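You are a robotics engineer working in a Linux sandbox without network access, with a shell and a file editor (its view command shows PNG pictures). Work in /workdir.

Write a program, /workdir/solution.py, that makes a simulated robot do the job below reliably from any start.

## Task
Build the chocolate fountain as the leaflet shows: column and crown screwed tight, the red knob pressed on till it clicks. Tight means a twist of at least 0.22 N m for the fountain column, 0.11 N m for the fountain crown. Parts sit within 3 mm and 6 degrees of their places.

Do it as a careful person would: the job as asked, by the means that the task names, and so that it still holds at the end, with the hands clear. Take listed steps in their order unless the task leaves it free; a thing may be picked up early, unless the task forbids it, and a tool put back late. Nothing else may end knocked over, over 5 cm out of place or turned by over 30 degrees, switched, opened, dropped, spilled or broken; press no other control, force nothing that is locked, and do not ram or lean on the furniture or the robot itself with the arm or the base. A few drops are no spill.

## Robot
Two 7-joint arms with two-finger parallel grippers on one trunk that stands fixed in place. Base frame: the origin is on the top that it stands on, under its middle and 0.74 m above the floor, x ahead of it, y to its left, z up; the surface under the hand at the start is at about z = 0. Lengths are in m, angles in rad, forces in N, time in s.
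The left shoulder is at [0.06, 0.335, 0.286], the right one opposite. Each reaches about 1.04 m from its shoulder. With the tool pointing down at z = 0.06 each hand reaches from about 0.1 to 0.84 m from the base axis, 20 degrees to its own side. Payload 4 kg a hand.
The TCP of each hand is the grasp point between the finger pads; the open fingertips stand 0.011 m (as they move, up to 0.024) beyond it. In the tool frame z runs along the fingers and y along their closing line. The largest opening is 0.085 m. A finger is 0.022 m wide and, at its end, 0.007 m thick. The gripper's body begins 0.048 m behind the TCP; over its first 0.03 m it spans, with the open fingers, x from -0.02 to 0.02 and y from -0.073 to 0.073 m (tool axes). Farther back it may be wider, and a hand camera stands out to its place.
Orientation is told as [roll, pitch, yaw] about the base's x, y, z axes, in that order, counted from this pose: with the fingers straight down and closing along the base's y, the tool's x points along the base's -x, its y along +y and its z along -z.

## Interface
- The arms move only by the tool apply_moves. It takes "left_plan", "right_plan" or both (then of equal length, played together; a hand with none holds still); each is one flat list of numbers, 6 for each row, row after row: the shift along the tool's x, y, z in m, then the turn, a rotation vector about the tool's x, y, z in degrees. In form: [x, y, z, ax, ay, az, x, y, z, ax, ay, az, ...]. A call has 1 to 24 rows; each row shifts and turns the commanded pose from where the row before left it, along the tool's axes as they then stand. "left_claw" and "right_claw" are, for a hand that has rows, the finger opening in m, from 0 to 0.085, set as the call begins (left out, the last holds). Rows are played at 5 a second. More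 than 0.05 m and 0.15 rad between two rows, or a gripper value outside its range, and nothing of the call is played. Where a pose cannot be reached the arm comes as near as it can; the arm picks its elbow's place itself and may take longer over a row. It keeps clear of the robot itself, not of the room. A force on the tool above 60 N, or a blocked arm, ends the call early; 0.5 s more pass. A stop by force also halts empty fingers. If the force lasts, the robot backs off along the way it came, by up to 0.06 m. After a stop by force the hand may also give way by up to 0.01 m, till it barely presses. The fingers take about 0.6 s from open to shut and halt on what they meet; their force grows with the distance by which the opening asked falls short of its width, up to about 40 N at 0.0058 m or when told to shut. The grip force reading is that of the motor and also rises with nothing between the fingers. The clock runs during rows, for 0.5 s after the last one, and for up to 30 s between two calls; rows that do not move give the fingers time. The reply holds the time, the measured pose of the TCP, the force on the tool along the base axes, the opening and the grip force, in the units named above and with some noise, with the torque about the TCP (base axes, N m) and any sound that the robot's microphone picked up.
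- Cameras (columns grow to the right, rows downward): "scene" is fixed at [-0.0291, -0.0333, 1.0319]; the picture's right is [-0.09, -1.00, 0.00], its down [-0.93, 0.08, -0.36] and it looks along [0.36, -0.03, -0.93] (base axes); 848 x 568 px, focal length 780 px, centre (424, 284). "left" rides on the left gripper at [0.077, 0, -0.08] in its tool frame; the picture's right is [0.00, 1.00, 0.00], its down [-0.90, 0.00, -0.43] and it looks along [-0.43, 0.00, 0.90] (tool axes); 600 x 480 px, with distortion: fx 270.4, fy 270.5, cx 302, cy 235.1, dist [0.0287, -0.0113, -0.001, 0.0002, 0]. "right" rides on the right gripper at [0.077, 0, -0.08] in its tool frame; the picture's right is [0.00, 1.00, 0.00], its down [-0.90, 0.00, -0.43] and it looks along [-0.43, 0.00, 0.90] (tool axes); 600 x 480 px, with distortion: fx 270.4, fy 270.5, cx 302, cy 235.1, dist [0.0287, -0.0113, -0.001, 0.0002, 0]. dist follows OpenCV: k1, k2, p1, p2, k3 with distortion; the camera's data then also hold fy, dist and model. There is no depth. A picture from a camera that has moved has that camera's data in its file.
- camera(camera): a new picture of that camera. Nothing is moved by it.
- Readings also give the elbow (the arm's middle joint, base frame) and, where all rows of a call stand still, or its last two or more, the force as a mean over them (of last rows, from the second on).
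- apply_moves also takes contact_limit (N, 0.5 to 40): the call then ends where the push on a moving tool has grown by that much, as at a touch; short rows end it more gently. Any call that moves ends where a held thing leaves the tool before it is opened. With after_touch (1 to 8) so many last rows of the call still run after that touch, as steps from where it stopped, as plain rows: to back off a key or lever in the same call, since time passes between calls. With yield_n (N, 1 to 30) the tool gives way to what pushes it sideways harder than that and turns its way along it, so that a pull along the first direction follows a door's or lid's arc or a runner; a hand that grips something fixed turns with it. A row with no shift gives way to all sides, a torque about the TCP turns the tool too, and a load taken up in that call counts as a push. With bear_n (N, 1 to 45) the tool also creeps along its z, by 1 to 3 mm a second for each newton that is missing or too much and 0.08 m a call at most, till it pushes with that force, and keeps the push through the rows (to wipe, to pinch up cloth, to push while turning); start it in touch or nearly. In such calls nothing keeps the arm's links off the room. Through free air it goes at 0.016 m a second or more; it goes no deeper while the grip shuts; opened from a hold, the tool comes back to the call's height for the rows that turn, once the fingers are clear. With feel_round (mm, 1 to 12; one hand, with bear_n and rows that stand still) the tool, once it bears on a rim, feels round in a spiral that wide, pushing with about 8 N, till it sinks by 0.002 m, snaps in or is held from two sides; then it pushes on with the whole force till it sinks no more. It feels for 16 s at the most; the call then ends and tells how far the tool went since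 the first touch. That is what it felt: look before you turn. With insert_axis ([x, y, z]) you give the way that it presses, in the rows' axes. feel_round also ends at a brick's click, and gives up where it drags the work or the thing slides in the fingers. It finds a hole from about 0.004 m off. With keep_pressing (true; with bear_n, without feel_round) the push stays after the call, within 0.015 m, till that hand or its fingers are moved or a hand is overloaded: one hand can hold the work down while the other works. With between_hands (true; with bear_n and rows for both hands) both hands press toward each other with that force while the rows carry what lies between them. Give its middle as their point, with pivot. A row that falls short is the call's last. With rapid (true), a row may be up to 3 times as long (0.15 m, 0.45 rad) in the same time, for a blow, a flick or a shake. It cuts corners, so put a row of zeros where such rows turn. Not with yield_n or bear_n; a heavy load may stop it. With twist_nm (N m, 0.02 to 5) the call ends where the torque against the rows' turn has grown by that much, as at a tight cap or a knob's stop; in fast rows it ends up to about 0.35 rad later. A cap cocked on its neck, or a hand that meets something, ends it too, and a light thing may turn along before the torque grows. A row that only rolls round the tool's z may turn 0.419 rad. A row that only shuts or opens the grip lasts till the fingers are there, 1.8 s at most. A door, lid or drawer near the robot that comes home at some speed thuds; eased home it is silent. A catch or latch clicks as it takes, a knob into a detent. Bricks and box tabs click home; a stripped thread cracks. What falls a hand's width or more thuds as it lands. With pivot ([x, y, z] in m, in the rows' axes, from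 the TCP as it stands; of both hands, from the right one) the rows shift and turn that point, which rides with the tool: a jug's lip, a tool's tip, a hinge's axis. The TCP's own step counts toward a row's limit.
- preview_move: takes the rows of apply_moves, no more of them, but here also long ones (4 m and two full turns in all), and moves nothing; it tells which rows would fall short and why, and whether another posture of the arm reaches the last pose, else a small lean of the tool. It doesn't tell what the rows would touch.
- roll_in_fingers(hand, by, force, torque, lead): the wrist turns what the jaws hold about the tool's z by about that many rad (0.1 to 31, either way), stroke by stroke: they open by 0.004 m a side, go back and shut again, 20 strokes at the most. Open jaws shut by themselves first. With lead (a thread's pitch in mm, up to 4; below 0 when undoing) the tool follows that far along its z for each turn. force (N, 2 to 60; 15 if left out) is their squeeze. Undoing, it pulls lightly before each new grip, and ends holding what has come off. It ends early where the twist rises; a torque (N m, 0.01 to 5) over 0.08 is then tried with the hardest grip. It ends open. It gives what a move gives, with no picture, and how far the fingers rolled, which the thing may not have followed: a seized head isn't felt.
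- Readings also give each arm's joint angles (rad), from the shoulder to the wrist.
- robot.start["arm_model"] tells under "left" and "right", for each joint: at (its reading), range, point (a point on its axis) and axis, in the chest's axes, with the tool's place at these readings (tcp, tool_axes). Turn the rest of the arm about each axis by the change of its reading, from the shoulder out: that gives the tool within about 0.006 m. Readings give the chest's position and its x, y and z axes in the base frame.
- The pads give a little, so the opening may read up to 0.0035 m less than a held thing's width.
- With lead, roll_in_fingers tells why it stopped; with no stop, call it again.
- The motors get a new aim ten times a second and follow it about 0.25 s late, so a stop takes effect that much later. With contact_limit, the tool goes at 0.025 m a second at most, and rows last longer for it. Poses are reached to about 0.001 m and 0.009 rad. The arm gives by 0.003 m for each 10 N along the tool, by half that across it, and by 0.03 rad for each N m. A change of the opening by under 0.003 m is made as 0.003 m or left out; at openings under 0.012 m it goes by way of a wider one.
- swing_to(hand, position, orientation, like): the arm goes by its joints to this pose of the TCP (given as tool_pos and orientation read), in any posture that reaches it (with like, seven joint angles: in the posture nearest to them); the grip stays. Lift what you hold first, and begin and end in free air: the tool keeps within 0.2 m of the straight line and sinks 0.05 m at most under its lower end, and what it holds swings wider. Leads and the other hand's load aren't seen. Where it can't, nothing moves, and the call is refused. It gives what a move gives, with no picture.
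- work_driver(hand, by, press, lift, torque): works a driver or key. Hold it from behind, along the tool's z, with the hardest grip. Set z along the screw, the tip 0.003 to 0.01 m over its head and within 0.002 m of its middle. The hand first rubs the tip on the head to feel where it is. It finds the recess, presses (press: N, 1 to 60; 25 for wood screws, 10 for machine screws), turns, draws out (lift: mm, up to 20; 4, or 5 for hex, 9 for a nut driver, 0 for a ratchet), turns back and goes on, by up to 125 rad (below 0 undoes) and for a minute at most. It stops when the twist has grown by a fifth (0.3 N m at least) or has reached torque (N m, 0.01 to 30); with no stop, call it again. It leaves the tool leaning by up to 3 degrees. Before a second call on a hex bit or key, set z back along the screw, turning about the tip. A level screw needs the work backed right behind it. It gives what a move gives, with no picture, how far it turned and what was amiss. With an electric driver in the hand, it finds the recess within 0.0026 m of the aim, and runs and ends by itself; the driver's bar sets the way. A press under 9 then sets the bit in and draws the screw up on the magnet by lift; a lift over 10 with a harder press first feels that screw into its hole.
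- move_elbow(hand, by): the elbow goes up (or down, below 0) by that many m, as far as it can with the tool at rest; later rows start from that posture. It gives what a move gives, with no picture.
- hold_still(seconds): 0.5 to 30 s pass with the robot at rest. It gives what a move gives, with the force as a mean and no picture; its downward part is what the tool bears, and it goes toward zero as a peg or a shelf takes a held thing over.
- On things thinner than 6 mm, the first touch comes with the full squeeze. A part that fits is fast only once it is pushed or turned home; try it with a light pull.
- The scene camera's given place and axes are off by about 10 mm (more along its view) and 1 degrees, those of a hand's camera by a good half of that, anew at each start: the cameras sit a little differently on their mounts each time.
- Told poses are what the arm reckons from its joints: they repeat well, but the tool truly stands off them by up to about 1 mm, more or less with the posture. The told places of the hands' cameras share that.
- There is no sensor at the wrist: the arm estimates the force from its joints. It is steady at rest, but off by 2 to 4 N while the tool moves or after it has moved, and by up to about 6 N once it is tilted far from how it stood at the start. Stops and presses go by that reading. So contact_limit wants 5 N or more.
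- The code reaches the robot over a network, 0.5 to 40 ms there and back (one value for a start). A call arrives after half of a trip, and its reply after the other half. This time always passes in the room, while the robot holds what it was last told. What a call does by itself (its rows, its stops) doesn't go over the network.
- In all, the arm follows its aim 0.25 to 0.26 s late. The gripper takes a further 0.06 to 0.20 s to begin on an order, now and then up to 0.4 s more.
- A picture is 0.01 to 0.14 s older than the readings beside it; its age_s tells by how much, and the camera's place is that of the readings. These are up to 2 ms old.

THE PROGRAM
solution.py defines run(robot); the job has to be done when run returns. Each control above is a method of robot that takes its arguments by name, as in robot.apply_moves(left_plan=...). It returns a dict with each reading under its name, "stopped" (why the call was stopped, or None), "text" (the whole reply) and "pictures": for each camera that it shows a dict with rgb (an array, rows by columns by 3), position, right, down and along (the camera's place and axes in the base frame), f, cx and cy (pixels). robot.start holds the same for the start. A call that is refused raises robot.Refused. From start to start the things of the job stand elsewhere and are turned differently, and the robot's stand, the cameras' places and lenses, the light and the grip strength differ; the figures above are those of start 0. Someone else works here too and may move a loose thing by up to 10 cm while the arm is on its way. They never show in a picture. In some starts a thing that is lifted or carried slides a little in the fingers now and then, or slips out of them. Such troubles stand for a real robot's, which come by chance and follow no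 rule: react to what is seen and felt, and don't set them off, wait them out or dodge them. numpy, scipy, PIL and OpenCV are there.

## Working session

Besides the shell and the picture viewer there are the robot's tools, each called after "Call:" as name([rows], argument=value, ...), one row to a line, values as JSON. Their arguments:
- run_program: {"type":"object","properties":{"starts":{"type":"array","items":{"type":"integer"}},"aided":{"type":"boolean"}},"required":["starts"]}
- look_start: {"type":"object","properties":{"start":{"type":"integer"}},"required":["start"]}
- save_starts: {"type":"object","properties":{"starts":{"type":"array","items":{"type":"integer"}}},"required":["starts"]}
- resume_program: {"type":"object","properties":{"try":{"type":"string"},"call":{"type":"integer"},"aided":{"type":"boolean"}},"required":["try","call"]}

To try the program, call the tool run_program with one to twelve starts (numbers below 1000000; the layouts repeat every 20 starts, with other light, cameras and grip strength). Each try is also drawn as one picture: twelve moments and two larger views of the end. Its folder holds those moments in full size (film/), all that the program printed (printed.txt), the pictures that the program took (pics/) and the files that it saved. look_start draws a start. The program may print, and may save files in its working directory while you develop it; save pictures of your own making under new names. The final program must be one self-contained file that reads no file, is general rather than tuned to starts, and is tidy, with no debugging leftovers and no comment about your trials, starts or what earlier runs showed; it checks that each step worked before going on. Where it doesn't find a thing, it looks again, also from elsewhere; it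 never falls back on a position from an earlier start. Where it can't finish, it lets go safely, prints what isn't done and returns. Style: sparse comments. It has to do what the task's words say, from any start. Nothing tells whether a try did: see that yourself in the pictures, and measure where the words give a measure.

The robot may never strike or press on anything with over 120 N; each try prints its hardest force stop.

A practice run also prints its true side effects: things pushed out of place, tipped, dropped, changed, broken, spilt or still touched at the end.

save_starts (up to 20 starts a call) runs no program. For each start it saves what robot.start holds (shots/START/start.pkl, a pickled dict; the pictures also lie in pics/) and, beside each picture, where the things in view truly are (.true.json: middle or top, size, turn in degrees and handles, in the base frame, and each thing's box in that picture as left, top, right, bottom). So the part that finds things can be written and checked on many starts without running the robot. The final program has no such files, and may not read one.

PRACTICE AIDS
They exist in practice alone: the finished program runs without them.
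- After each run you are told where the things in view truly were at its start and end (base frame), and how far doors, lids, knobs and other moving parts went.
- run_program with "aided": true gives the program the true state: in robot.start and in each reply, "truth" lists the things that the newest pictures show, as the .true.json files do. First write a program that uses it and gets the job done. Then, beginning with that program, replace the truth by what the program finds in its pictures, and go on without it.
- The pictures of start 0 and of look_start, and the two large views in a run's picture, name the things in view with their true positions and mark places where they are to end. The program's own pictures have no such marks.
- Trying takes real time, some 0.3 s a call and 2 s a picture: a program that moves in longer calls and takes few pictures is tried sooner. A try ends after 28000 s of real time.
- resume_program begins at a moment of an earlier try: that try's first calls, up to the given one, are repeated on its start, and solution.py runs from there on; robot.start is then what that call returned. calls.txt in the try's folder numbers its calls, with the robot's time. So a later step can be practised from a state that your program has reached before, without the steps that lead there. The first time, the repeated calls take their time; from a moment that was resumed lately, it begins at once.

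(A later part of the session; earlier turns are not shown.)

```bash
cd /workdir; cat src/f_sight.py src/g_job.py
```

```text
AREA_MIDDLE, AREA_HALF = np.array([0.33, -0.05, 0.0]), (0.24, 0.56)
SEEN = 0.42


def floor(name):
    return {'base': 0.0, 'auger': 0.007}.get(name, TRAY)


class Sight:
    """Keeps the cell's places up to date from the hand cameras."""

    def __init__(self, cell):
        self.cell = cell

    def survey(self):
        """Finds all parts, and from them how each camera really sits on its hand."""
        cell = self.cell
        views = {arm: self.circle_base(arm) for arm in cell.arms}
        for name in ['base', *PARTS]:
            pose, score = detect(sum(views.values(), []), SHAPES[name], AREA_MIDDLE, AREA_HALF, floor(name),
                                 cell.others(name))
            if score > SEEN:
                cell.places[name] = pose
        for arm in cell.arms:
            sightings = []
            for view in views[arm]:
                for name in self.in_view(view):
                    others = cell.others(name)
                    pose, score = fit([view], SHAPES[name], cell.places[name], (0.002, 0.001, 0.002), others)
                    if score > SEEN:
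                        sightings.append((view, name, pose, others))
            if len(sightings) > 6:
                arm.mount = solve_mount(sightings, arm.mount)[0]
        for name in ['base', *PARTS]:
            if name not in cell.places:
                self.search(name, AREA_MIDDLE)
        edges = np.max([foot + SHAPES[name].radius for name, (foot, _) in cell.places.items()], 0)
        cell.far, cell.left = max(cell.far, edges[0]), max(cell.left, edges[1] + 0.16)
        cell.fixtures.append((cell.places['auger'][0], 0.02, 0.036))

    def circle_base(self, arm):
        """Pictures of the base from all round, which give a first measure of the camera's mount."""
        side = np.sign(arm.chain.shoulder[1])
        for _ in range(3):
            views, sightings = [], []
            for yaw, aside, height in ((0, 0.2, 0.3), (60, 0, 0.24), (120, 0, 0.34), (180, 0.2, 0.3), (270, 0, 0.26)):
                view = self.cell.overlook(arm, AREA_MIDDLE + [0, side * aside, 0], side * yaw, height)
                if view:
                    views.append(view)
                    pose, score = detect([view], SHAPES['base'], AREA_MIDDLE, AREA_HALF, 0.0, doubt=0.007)
                    if score > SEEN - 0.05:
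                        sightings.append((view, 'base', pose, ()))
            if len(sightings) >= 3:
                mount, misfit = solve_mount(sightings, arm.mount)
                if misfit < 1.2 and np.abs(mount).max() < 0.04:
                    arm.mount = mount
                    for view in views:
                        view.remount(mount)
                    return views
        raise Trouble('the base was not found')

    def in_view(self, view):
        return [name for name, place in self.cell.places.items()
                if view.shows(carried(place, self.cell.shape(name).inside)).mean() > 0.8]

    def locate(self, view, name):
        """Measures a standing thing anew, also if it was moved a little way; tells whether it was seen."""
        cell = self.cell
        shape, others, place = cell.shape(name), cell.others(name), cell.places[name]
        pose, score = fit([view], shape, place, (0.003, 0.001, 0.02 if place[1][2] < 0.9998 else 0.003), others)
        if score < SEEN + 0.1:
            elsewhere, better = detect([view], shape, place[0], (0.13, 0.13), floor(name), others, 0.002)
            if better > score + 0.05:
                pose, score = elsewhere, better
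        if score > SEEN:
            cell.places[name] = pose
        return score > SEEN

    def check_on(self, view):
        """Raises if anything in this view stands somewhere else by now."""
        cell = self.cell
        before = dict(cell.places)
        for name in self.in_view(view):
            self.locate(view, name)
            if np.linalg.norm(cell.places[name][0] - before[name][0]) < 0.015:
                cell.places[name] = before[name]
        for name in before:
            if cell.places[name] is not before[name]:
                raise Trouble(f'the {name} has been moved')

    def search(self, name, near):
        """Looks for a thing near a point, then all over the table, and from several sides."""
        cell = self.cell
        shape = cell.shape(name)
        spots = [flat(near)] + [AREA_MIDDLE + [0, y, 0] for y in (0.0, 0.28, -0.3)]
        carrier = [arm for arm in cell.arms if arm.held]
        for yaw in (90, 180, 270):
            for spot in spots:
                arm = (carrier or [cell.arms[int(spot[1] > 0)]])[0]
                view = cell.overlook(arm, spot, yaw * np.sign(arm.chain.shoulder[1]), 0.3)
                if view:
                    pose, score = detect([view], shape, spot, (0.3, 0.3), floor(name), cell.others(name), 0.002)
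                    if score > SEEN:
                        cell.places[name] = pose
                        return
        raise Trouble(f'the {name} was not found')

    def in_hand(self, arm, view):
        """Measures how the held part lies in the fingers."""
        name = arm.held[0]
        pivot = float(-arm.held[1] @ arm.held[2])
        for spread in ((0.0015, 0.002, 0.02), (0.006, 0.006, 0.1)):
            pose, score = fit([view], SHAPES[name], arm.held_pose, spread, self.cell.others(name), pivot)
            if score > SEEN:
                arm.hold(name, pose)
                return

    def seat(self, view, name):
        """The point of the fountain's axis, at the table's height, that the named part has to be lined up with."""
        cell = self.cell
        for mate in ({'basin': 'base', 'column': 'base', 'knob': 'auger'}.get(name, 'column'), 'base'):
            shape = cell.shape(mate)
            spread = (0.0015, 0.0007, 0.015 if mate == 'auger' else 0.002)
            pose, score = fit([view], shape, cell.level(mate), spread, cell.others(mate), shape.height / 2)
            if score > SEEN - 0.07:
                return flat(carried(pose, UP * shape.height))
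        raise Trouble('the fountain is not where it had been seen')

    def on_fountain(self, view, name, height):
        """The pose of a part that is on the fountain at about this height, or None."""
        cell, shape = self.cell, SHAPES[name]
        pose, score = fit([view], shape, (cell.places['base'][0] + UP * height, UP),
                          (0.0012, 0.003, 0.001 / shape.height), cell.others(name), shape.height / 2)
        return pose if score > SEEN else None
ATTEMPTS = 7


class Job:
    def __init__(self, robot):
        self.cell = Cell(robot)
        self.sight = Sight(self.cell)
        self.arm = self.cell.arms[0]
        self.taken_from = None
        self.steps = []
        for name in PARTS:
            self.steps.append((f'put on the {name}', self.put_on, name))
            if name in TORQUES:
                self.steps.append((f'screw the {name} tight', self.screw, name))
        self.steps.append(('press the knob home', self.press, 'knob'))

    def build(self):
        self.sight.survey()
        while self.steps:
            task, step, name = self.steps[0]
            for attempt in range(ATTEMPTS):
                try:
                    if attempt:
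                        self.back_off()
                    step(name)
                    break
                except Trouble as trouble:
                    print(f'While trying to {task}: {trouble}.')
            else:
                raise Trouble(f'could not {task}')
            self.steps.pop(0)

    def withdraw(self):
        """Puts back what is still held, and takes the hands clear."""
        cell, arm = self.cell, self.arm
        self.back_off()
        if arm.held:
            name, (plan, foot) = arm.held[0], self.taken_from
            cell.travel(arm, plan)
            self.line_up(flat(foot) + UP * cell.ceiling)
            self.lower(flat(foot), foot[2] - 0.008)
            self.let_go(name)
        for arm in cell.arms:
            cell.park(arm)

    def back_off(self):
        arm = self.arm
        p, R = arm.pose
        if not arm.held and p[2] < self.cell.ceiling:
            arm.grip(0.085 if arm.opening > 0.03 else 0.03)
            arm.line(p - 0.04 * R[:, 2])
        self.cell.rise(arm)

    def pick_ways(self, arm, name, lean):
        foot, axis = self.cell.places[name]
        grip, hand, back = grasp(name, lean)
        for azimuth in range(0, 360, 15):
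            frame = tilted(axis) @ spin(azimuth)
            p, R = foot + frame @ grip, frame @ hand
            hover = p - back * R[:, 2]
            lifted = flat(p) + UP * (self.cell.ceiling + grip[2])
            yield Way(R, [flat(hover) + UP * max(hover[2], self.cell.headroom(arm, R)), hover, p, lifted],
                      abs(lean) / 60)

    def place_ways(self, name, foot, axis, hand):
        """Ways onto the fountain for a part that lies so in the axes of a hand turned so."""
        cell = self.cell
        base = flat(cell.places['base'][0])
        top = base + UP * cell.shape('base').height
        back = grasp(name, PARTS[name].leans[0])[2]
        for azimuth in range(0, 360, 15):
            R = spin(azimuth) @ tilted(hand @ axis).T @ hand
            over, seated = (base + UP * z - R @ foot for z in (cell.ceiling, PARTS[name].rest))
            ray = R[:, 2] - UP * max(0, 0.65 + R[2, 2])
            clear = seated - back * R[:, 2]
            yield Way(R, [aimed(top, R, ray, over[2]), over, seated, clear, flat(clear) + UP * (top[2] + 0.06)], 0)

    def choose_grasp(self, name):
        """The arm and the way of taking a part that also let it be put on."""
        cell, part = self.cell, PARTS[name]
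        on_axis = np.linalg.norm(flat(cell.places[name][0] - cell.places['base'][0])) < 0.02
        options = []
        for arm in cell.arms:
            for lean in part.leans:
                grip, hand, _ = grasp(name, lean)
                take = cell.plan(arm, self.pick_ways(arm, name, lean), part.opening, name, *['base'] * int(on_axis))
                put = take and cell.plan(arm, self.place_ways(name, -grip @ hand, UP @ hand, hand), part.opening,
                                         name, 'base')
                if put:
                    options.append((take.cost + put.cost + 0.1 * (arm is not self.arm), arm, lean, take))
        if not options:
            raise Trouble(f'there is no way to take the {name}')
        return min(options, key=lambda option: option[0])[1:]

    def pick(self, name):
        cell, part = self.cell, PARTS[name]
        arm, lean, plan = self.choose_grasp(name)
        self.arm, R = arm, plan.R
        cell.travel(arm, plan)
        self.sight.check_on(arm.look())
        foot, axis = cell.places[name]
        hover, aim = plan.points[1:3]
        grip, back, pivot = aim - foot, hover - aim, grasp(name, lean)[0][2]
        arm.go(hover, R, claw=part.opening)
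        for allowed in (0.015, 0.004):
            if not self.sight.locate(arm.look(), name):
                del cell.places[name]
                raise Trouble(f'the {name} is not where it had been seen')
            now = cell.places[name]
            shift = now[0] + grip + pivot * (now[1] - axis) - aim
            if np.linalg.norm(shift) > allowed:
                raise Trouble(f'the {name} has been moved')
            aim = aim + shift
            if np.linalg.norm(arm.pose[0] - aim) > 0.01:
                arm.settle(aim + back, R, slack=0.002)
                arm.go(aim, R, step=0.01, contact_limit=8)
        arm.settle(aim, R)
        arm.grip(0.0)
        if not part.width - 0.0035 < arm.opening < part.width + 0.004:
            raise Trouble(f'the fingers did not close on the {name}')
        arm.hold(name, cell.places.pop(name))
        arm.clicked = False
        if now[0][2] < 0.02:
            self.taken_from = plan, now[0]
        arm.go(arm.pose[0] + UP * 0.035, R, step=0.01)
        cell.rise(arm)

    def put_on(self, name):
        if not self.arm.held:
            if name not in self.cell.places:
                self.sight.search(name, self.arm.pose[0])
            self.pick(name)
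        cell, arm, part = self.cell, self.arm, PARTS[name]
        cell.travel(arm, cell.plan(arm, self.place_ways(name, *arm.held[1:], arm.pose[1]), part.opening, 'base'))
        expected = cell.places['base'][0]
        view = arm.look()
        self.sight.in_hand(arm, view)
        if not self.sight.locate(view, 'base'):
            self.sight.search('base', expected)
            raise Trouble('the base was not where it had been seen')
        if np.linalg.norm(cell.places['base'][0] - expected) > 0.02:
            raise Trouble('the base has been moved')
        seat = self.sight.seat(view, name)
        self.line_up(seat + UP * cell.ceiling, 0.002 if part.sights else 0.0008)
        for height in part.sights:
            if height > cell.shape('base').height:
                arm.go(arm.pose[0] + seat + UP * height - arm.held_pose[0])
            else:
                self.lower(seat, height)
            view = arm.look()
            self.sight.in_hand(arm, view)
            seat = self.sight.seat(view, name)
            self.line_up(seat + UP * arm.held_pose[0][2])
        self.insert(name, seat)
        self.let_go(name)
        pose = self.sight.on_fountain(arm.look(), name, part.rest)
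        if pose is None or abs(pose[0][2] - part.rest) > 0.003 or pose[1][2] < np.cos(0.08):
            if pose is not None:
                cell.places[name] = pose
            raise Trouble(f'the {name} does not sit right')
        cell.built[name] = part.rest

    def line_up(self, foot, slack=0.0008):
        """Brings the held part upright with its foot to this point."""
        arm = self.arm
        arm.settle(foot, tilted(arm.held_pose[1]).T @ arm.pose[1], arm.held[1], slack)

    def lower(self, seat, height, step=0.004):
        """Lowers the held part along the axis; tells whether something bore it before this height."""
        arm = self.arm
        for _ in range(12):
            foot = arm.held_pose[0]
            if foot[2] < height + 0.0015:
                return False
            goal = seat + UP * max(height, foot[2] - 22 * step)
            stopped = arm.line(arm.pose[0] + goal - foot, step=step, contact_limit=6)
            if stopped and arm.held_pose[0][2] > foot[2] - 0.001:
                break
        return True

    def insert(self, name, seat):
        """Lowers the held part till its seat bears it, trying to the sides where it catches on a rim."""
        arm, part = self.arm, PARTS[name]
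        across = flat(arm.pose[1][:, 1])
        for x, y in ((0, 0), (1, 0), (-1, 0), (0, 1), (0, -1), (2, 0), (-2, 0)):
            beside = seat + part.play * (x * unit(np.cross(across, UP)) + y * unit(across))
            if x or y:
                self.line_up(beside + UP * (arm.held_pose[0][2] + 0.005))
            if not (self.lower(beside, part.rest + 0.007) or self.lower(beside, part.rest - 0.009, 0.002)):
                raise Trouble(f'nothing bore the {name}')
            if name == 'auger':
                # Deep in the column it is guided, and settles by its own weight.
                if arm.held_pose[0][2] < part.rest + 0.03:
                    return
                continue
            view = arm.look()
            self.sight.in_hand(arm, view)
            seat, foot = self.sight.seat(view, name), arm.held_pose[0]
            if foot[2] < part.rest + 0.002 and np.linalg.norm(flat(foot) - seat) < 0.004:
                return
        raise Trouble(f'the {name} did not go down to its seat')

    def let_go(self, name):
        arm, part = self.arm, PARTS[name]
        p, R = arm.pose
        arm.held = None
        arm.grip(part.opening)
        arm.go(p - grasp(name, part.leans[0])[2] * R[:, 2], R, step=0.015)

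    def come_over(self, name, grip_height, wound=False):
        """Brings a hand straight above a part of the fountain, and tells where that part's top is."""
        cell, opening = self.cell, PARTS[name].opening
        base = flat(cell.places['base'][0])
        hover = base + UP * (cell.shape('base').height + 0.045)
        options = []
        for arm in cell.arms:
            ways = [Way(orient(yaw), [hover, base + UP * grip_height], 0) for yaw in range(0, 360, 15)]
            if wound:
                ways = [way for way in ways
                        if -2.6 < arm.chain.postures(hover[None], way.R)[0, 6] * arm.chain.signs[6] < -2.1]
            plan = cell.plan(arm, ways, opening, 'base')
            if plan:
                options.append((plan.cost + (arm is not self.arm), arm, plan))
        if not options:
            raise Trouble(f'no hand reaches the {name}')
        _, arm, plan = min(options, key=lambda option: option[0])
        self.arm = arm
        cell.travel(arm, plan)
        if abs(arm.opening - opening) > 0.005:
            arm.grip(opening)
        view = arm.look()
        if not self.sight.locate(view, 'base'):
            self.sight.search('base', base)
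            raise Trouble('the fountain was not where it had been seen')
        if np.linalg.norm(flat(cell.places['base'][0]) - base) > 0.015:
            raise Trouble('the fountain has been moved')
        pose = self.sight.on_fountain(view, name, cell.built[name])
        if pose is None:
            raise Trouble(f'the {name} was not seen on the fountain')
        return carried(pose, UP * SHAPES[name].height), plan.R

    def screw(self, name):
        cell, part = self.cell, PARTS[name]
        grip = grasp(name, 0)[0][2]
        top, R = self.come_over(name, cell.built[name] + grip, wound=True)
        arm, axis = self.arm, flat(top)
        hover = axis + UP * arm.pose[0][2]
        arm.settle(hover, R, slack=0.002)
        arm.go(axis + UP * (cell.built[name] + grip), R, step=0.01, contact_limit=8)
        wound, reply = arm.joints[6], {'stopped': None}
        for stroke in range(4):
            if stroke:
                back = np.degrees(abs(arm.joints[6] - wound))
                arm.play(np.tile([0, 0, 0, 0, 0, -back / 16], (16, 1)), part.opening)
            arm.settle(axis + UP * (cell.built[name] + grip), R)
            reply = arm.call('roll_in_fingers', hand=arm.side, by=4.0, force=25, torque=TORQUES[name],
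                             lead=THREAD_PITCH * 1000)
            sunk = reply['fingers rolled'] * THREAD_PITCH / (2 * np.pi)
            cell.built[name] = max(cell.built[name] - sunk, part.rest - THREAD_LENGTH)
            if reply['stopped']:
                break
        arm.grip(part.opening)
        arm.go(hover)
        pose = self.sight.on_fountain(arm.look(), name, cell.built[name])
        if pose is None:
            raise Trouble(f'the {name} was not seen on the fountain')
        if not reply['stopped'] or pose[0][2] > part.rest - THREAD_LENGTH + 0.002:
            cell.built[name] = np.clip(pose[0][2], part.rest - THREAD_LENGTH, part.rest)
            raise Trouble(f'the {name} is not tight yet')
        cell.built[name] = part.rest - THREAD_LENGTH

    def press(self, name):
        top, R = self.come_over(name, self.cell.shape('base').height + 0.02)
        arm = self.arm
        clicked, arm.clicked = any(hand.clicked for hand in self.cell.arms), False
        arm.grip(0.0)
        touch = top + UP * finger_reach(0.0)
        arm.settle(touch + UP * 0.006, R)
        if not arm.line(touch - UP * 0.009, step=0.002, contact_limit=6):
            raise Trouble(f'the fingers did not meet the {name}')
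        for force in (20, 32, 45):
            arm.play(np.zeros((8, 6)), bear_n=force)
            if clicked or arm.clicked:
                break
        arm.go(touch + UP * 0.02, R)
        if not (clicked or arm.clicked):
            raise Trouble(f'the {name} did not click')


def run(robot):
    job = Job(robot)
    try:
        job.build()
        print('The fountain is built.')
    except Trouble as trouble:
        print(f'Stopped: {trouble}. Not done: {", ".join(task for task, _, _ in job.steps)}.')
    try:
        job.withdraw()
    except Trouble as trouble:
        print(f'The hands are not clear: {trouble}.')
```

```bash
cd /workdir; cat dev.py vt.py a1.py build.sh; ls runs | tail -8; ls runs/018_start1
```

```text
import pickle, sys, time, traceback
np.set_printoptions(precision=4, suppress=True, linewidth=220)
_LONG = {'base':'fountain base','basin':'fountain basin','column':'fountain column','auger':'fountain auger','large tier':'large fountain tier','middle tier':'middle fountain tier','small tier':'small fountain tier','crown':'fountain crown','knob':'auger knob'}
_D = dict(n=0, looks=[], fits=[], truth={}, depth=0, t0=time.process_time(), job=None)
def _who(k=2, n=3):
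    f = sys._getframe(k); out = []
    while f and len(out) < n:
        if f.f_code.co_name not in ('call', 'play', 'line', '<lambda>', '<listcomp>', '<dictcomp>', '_wrapped', '_fit', '_detect', 'build', '_look'): out.append(f.f_code.co_name)
        f = f.f_back
    return '<'.join(out)
class _Robot:
    def __init__(s, r): s.r, s.start, s.Refused = r, r.start, r.Refused
    def __getattr__(s, name):
        def _wrapped(**k):
            try: r = getattr(s.r, name)(**k)
            except s.r.Refused as e:
                print('REFUSED', name, e, k if name != 'apply_moves' else ''); raise
            _D['n'] += 1
            if name == 'camera':
                _D['truth'] = {t['name']: t for t in r.get('truth', [])}; _D['pic'] = r['pictures'][k['camera']]
            elif name != 'hold_still':
                h = k.get('hand') or ('left' if 'left_plan' in k else 'right')
                extra = [l[:110] for l in r['text'].split('\n') if not l.startswith(('time:', 'left_', 'right_', 'chest', 'left joints', 'right joints'))]
                dq = ' dq %.2f' % np.abs(np.array(r[h + '_joint angles']) - k['like']).max() if 'like' in k else ''
                print('  #%d %.0fs %s %s p%s o%s F%s w%.4f q%s%s %s' % (_D['n'], r['time'], h[0], _who(), np.array(r[h + '_tool_pos']), np.degrees(r[h + '_orientation']).round(1), r[h + '_wrist_force'], r[h + '_grip_width'], np.round(r[h + '_joint angles'], 1), dq, ('>> ' + str(extra)) if extra else ''))
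            return r
        return _wrapped
_look0, _fit0, _detect0, _mount0, _run0 = Arm.look, fit, detect, solve_mount, run
def _look(self):
    v = _look0(self); v.index = len(_D['looks']); v.truth = _D['truth']
    P = dict(_D['pic']); P['rgb'] = cv2.imencode('.png', np.asarray(P['rgb']))[1]
    _D['looks'].append(dict(side=self.side, picture=P, tool=v.tool, opening=v.opening, mount=self.mount.copy(), truth=_D['truth'], call=_D['n'], who=_who()))
    return v
Arm.look = _look
def _name(shape): return next((n for n, s in SHAPES.items() if s is shape), 'stack%d' % len(getattr(shape, 'sections')))
def _report(kind, views, shape, start, pose, score, others, extra):
    n = _name(shape); err = ''
    t = views[-1].truth.get(_LONG.get(n, 'fountain base'))
    if t and pose is not None:
        h = SHAPES.get(n, SHAPES['base']).height
        err = ' err %s tilt %s' % (((pose[0] + pose[1] * h / 2 - t['centre']) * 1000).round(1), t['tilt'])
    print('     %s v%s %s %s: %.2f %s%s' % (kind, [v.index for v in views] if len(views) < 3 else 'all', _who(3, 2), n, score, '' if pose is None else '%s ax%s' % (pose[0], pose[1][:2].round(3)), err))
    _D['fits'].append(dict(kind=kind, views=[v.index for v in views], mount=[getattr(v, 'used', None) for v in views], name=n, start=start, pose=pose, score=score, others=[(_name(s), p) for s, p in others], extra=extra, who=_who(3, 2), built=dict(_D['job'].cell.built)))
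def _fit(views, shape, pose, spread, others=(), pivot=0.0):
    r = _fit0(views, shape, pose, spread, others, pivot)
    if not _D['depth'] and 'survey' not in _who(2, 1): _report('fit', views, shape, pose, *r, others, (spread, pivot))
    return r
def _detect(views, shape, middle, half, z, taken=(), doubt=0.001):
    _D['depth'] += 1
    r = _detect0(views, shape, middle, half, z, taken, doubt)
    _D['depth'] -= 1
    _report('det', views, shape, middle, *r, taken, (half, z, doubt))
    return r
def solve_mount(sightings, mount):
    r = _mount0(sightings, mount); print('     mount', len(sightings), (r[0][:3] * 1000).round(1), np.degrees(r[0][3:]).round(2), 'misfit %.2f' % r[1]); return r
_remount0 = View.remount
def _remount(self, mount): self.used = mount; _remount0(self, mount)
View.remount = _remount
fit, detect = _fit, _detect
_init0 = Job.__init__
def _init(self, robot): _init0(self, robot); _D['job'] = self
Job.__init__ = _init
for _m in ('put_on', 'screw', 'press'):
    def _mk(f, m):
        def _wrapped(self, name):
            print('==', m, name, 'cpu %.0f' % (time.process_time() - _D['t0']))
            c = self.cell
            _D.setdefault('states', {})[_D['n']] = dict(step=(m, name), places=dict(c.places), built=dict(c.built), far=c.far, left=c.left, fixtures=c.fixtures, mounts=[a.mount for a in c.arms], held=[a.held for a in c.arms], parked=[a.parked for a in c.arms], arm=c.arms.index(self.arm), steps=len(self.steps))
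            return f(self, name)
        return _wrapped
    setattr(Job, _m, _mk(getattr(Job, _m), _m))
def run(robot):
    try: _run0(_Robot(robot))
    except Exception: traceback.print_exc(file=sys.stdout)
    finally:
        pickle.dump({k: _D.get(k) for k in ('looks', 'fits', 'states')}, open('log.pkl', 'wb'))
        print('calls', _D['n'], 'looks', len(_D['looks']), 'cpu %.0f' % (time.process_time() - _D['t0']))
import pickle,functools,time,sys,glob
exec('\n'.join(open(f'/workdir/src/{f}.py').read() for f in ('a_head','b_shape','c_vision')))
np.set_printoptions(precision=4,suppress=True,linewidth=200)
LONG={'base':'fountain base','basin':'fountain basin','column':'fountain column','auger':'fountain auger','large tier':'large fountain tier','middle tier':'middle fountain tier','small tier':'small fountain tier','crown':'fountain crown','knob':'auger knob'}
@functools.lru_cache(3)
def LOG(run): return pickle.load(open(glob.glob(f'/workdir/runs/{int(run):03d}_*/log.pkl')[0],'rb'))
def V(run,i,mount=None):
    L=LOG(run)['looks'][i]; P=dict(L['picture']); P['rgb']=cv2.imdecode(P['rgb'],1)
    v=View(P,L['tool'],L['opening'],L['mount'] if mount is None else mount); v.truth=L['truth']; v.side=L['side']; return v
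def shape_of(name,built):
    return Shape.stack([(SHAPES[p],z) for p,z in built.items()]) if name.startswith('stack') else SHAPES[name]
def crop(v,pts,size=420,pad=1.15):
    u=v.project(pts); lo,hi=u.min(0),u.max(0); m=(lo+hi)/2; half=min(max(hi-lo)/2*pad+4,300); s=size/(2*half)
    M=np.array([[s,0,size/2-s*m[0]],[0,s,size/2-s*m[1]]])
    return cv2.warpAffine((255*(v.image[...,::-1]/255.)**0.75).astype('u1'),M,(size,size),flags=cv2.INTER_CUBIC),M
def overlay(v,shape,pose,size=420,text=None,others=(),draw=True):
    im,M=crop(v,carried(pose,np.vstack([circle(r,z,16) for r,z in np.vstack(shape.sections)])),size)
    if draw:
        p,_=v.lines(shape,pose,others)
        if len(p):
            for q in v.project(carried(pose,p)): cv2.circle(im,tuple(np.rint(M@[*q,1]).astype(int)),1,(0,255,0),-1)
    if text: cv2.putText(im,text,(4,14),0,0.45,(0,255,255),1)
    return im
def grid(ims,cols,out='v/a.png'):
    ims=list(ims)
    while len(ims)%cols: ims.append(np.zeros_like(ims[0]))
    cv2.imwrite(out,np.vstack([np.hstack(ims[i:i+cols]) for i in range(0,len(ims),cols)]))
from vt import *
import sys
run=int(sys.argv[1]); ims=[]
for i in map(int,sys.argv[2:]):
    v=V(run,i); im=cv2.resize(v.image[...,::-1].astype('u1'),(600,480)); cv2.putText(im,str(i),(4,16),0,0.6,(0,255,255),2); ims.append(im)
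grid(ims,3)
#!/bin/bash
# build.sh [dev] : joins src/ into solution.py
cd /workdir
python3 - "$@" <<'P'
import glob,sys
t='\n\n\n'.join(open(f).read().strip('\n') for f in sorted(glob.glob('src/*.py')))+'\n'
open('clean.py','w').write(t)
for extra in sys.argv[1:]: t+='\n\n'+open(extra+'.py').read()
open('solution.py','w').write(t)
P
013_start0
014_start0
015_start0
016_start0
017_start0
018_start1
018_start11
018_start5
calls.txt
film
film.png
log.pkl
pics
printed.txt
solution.py
```

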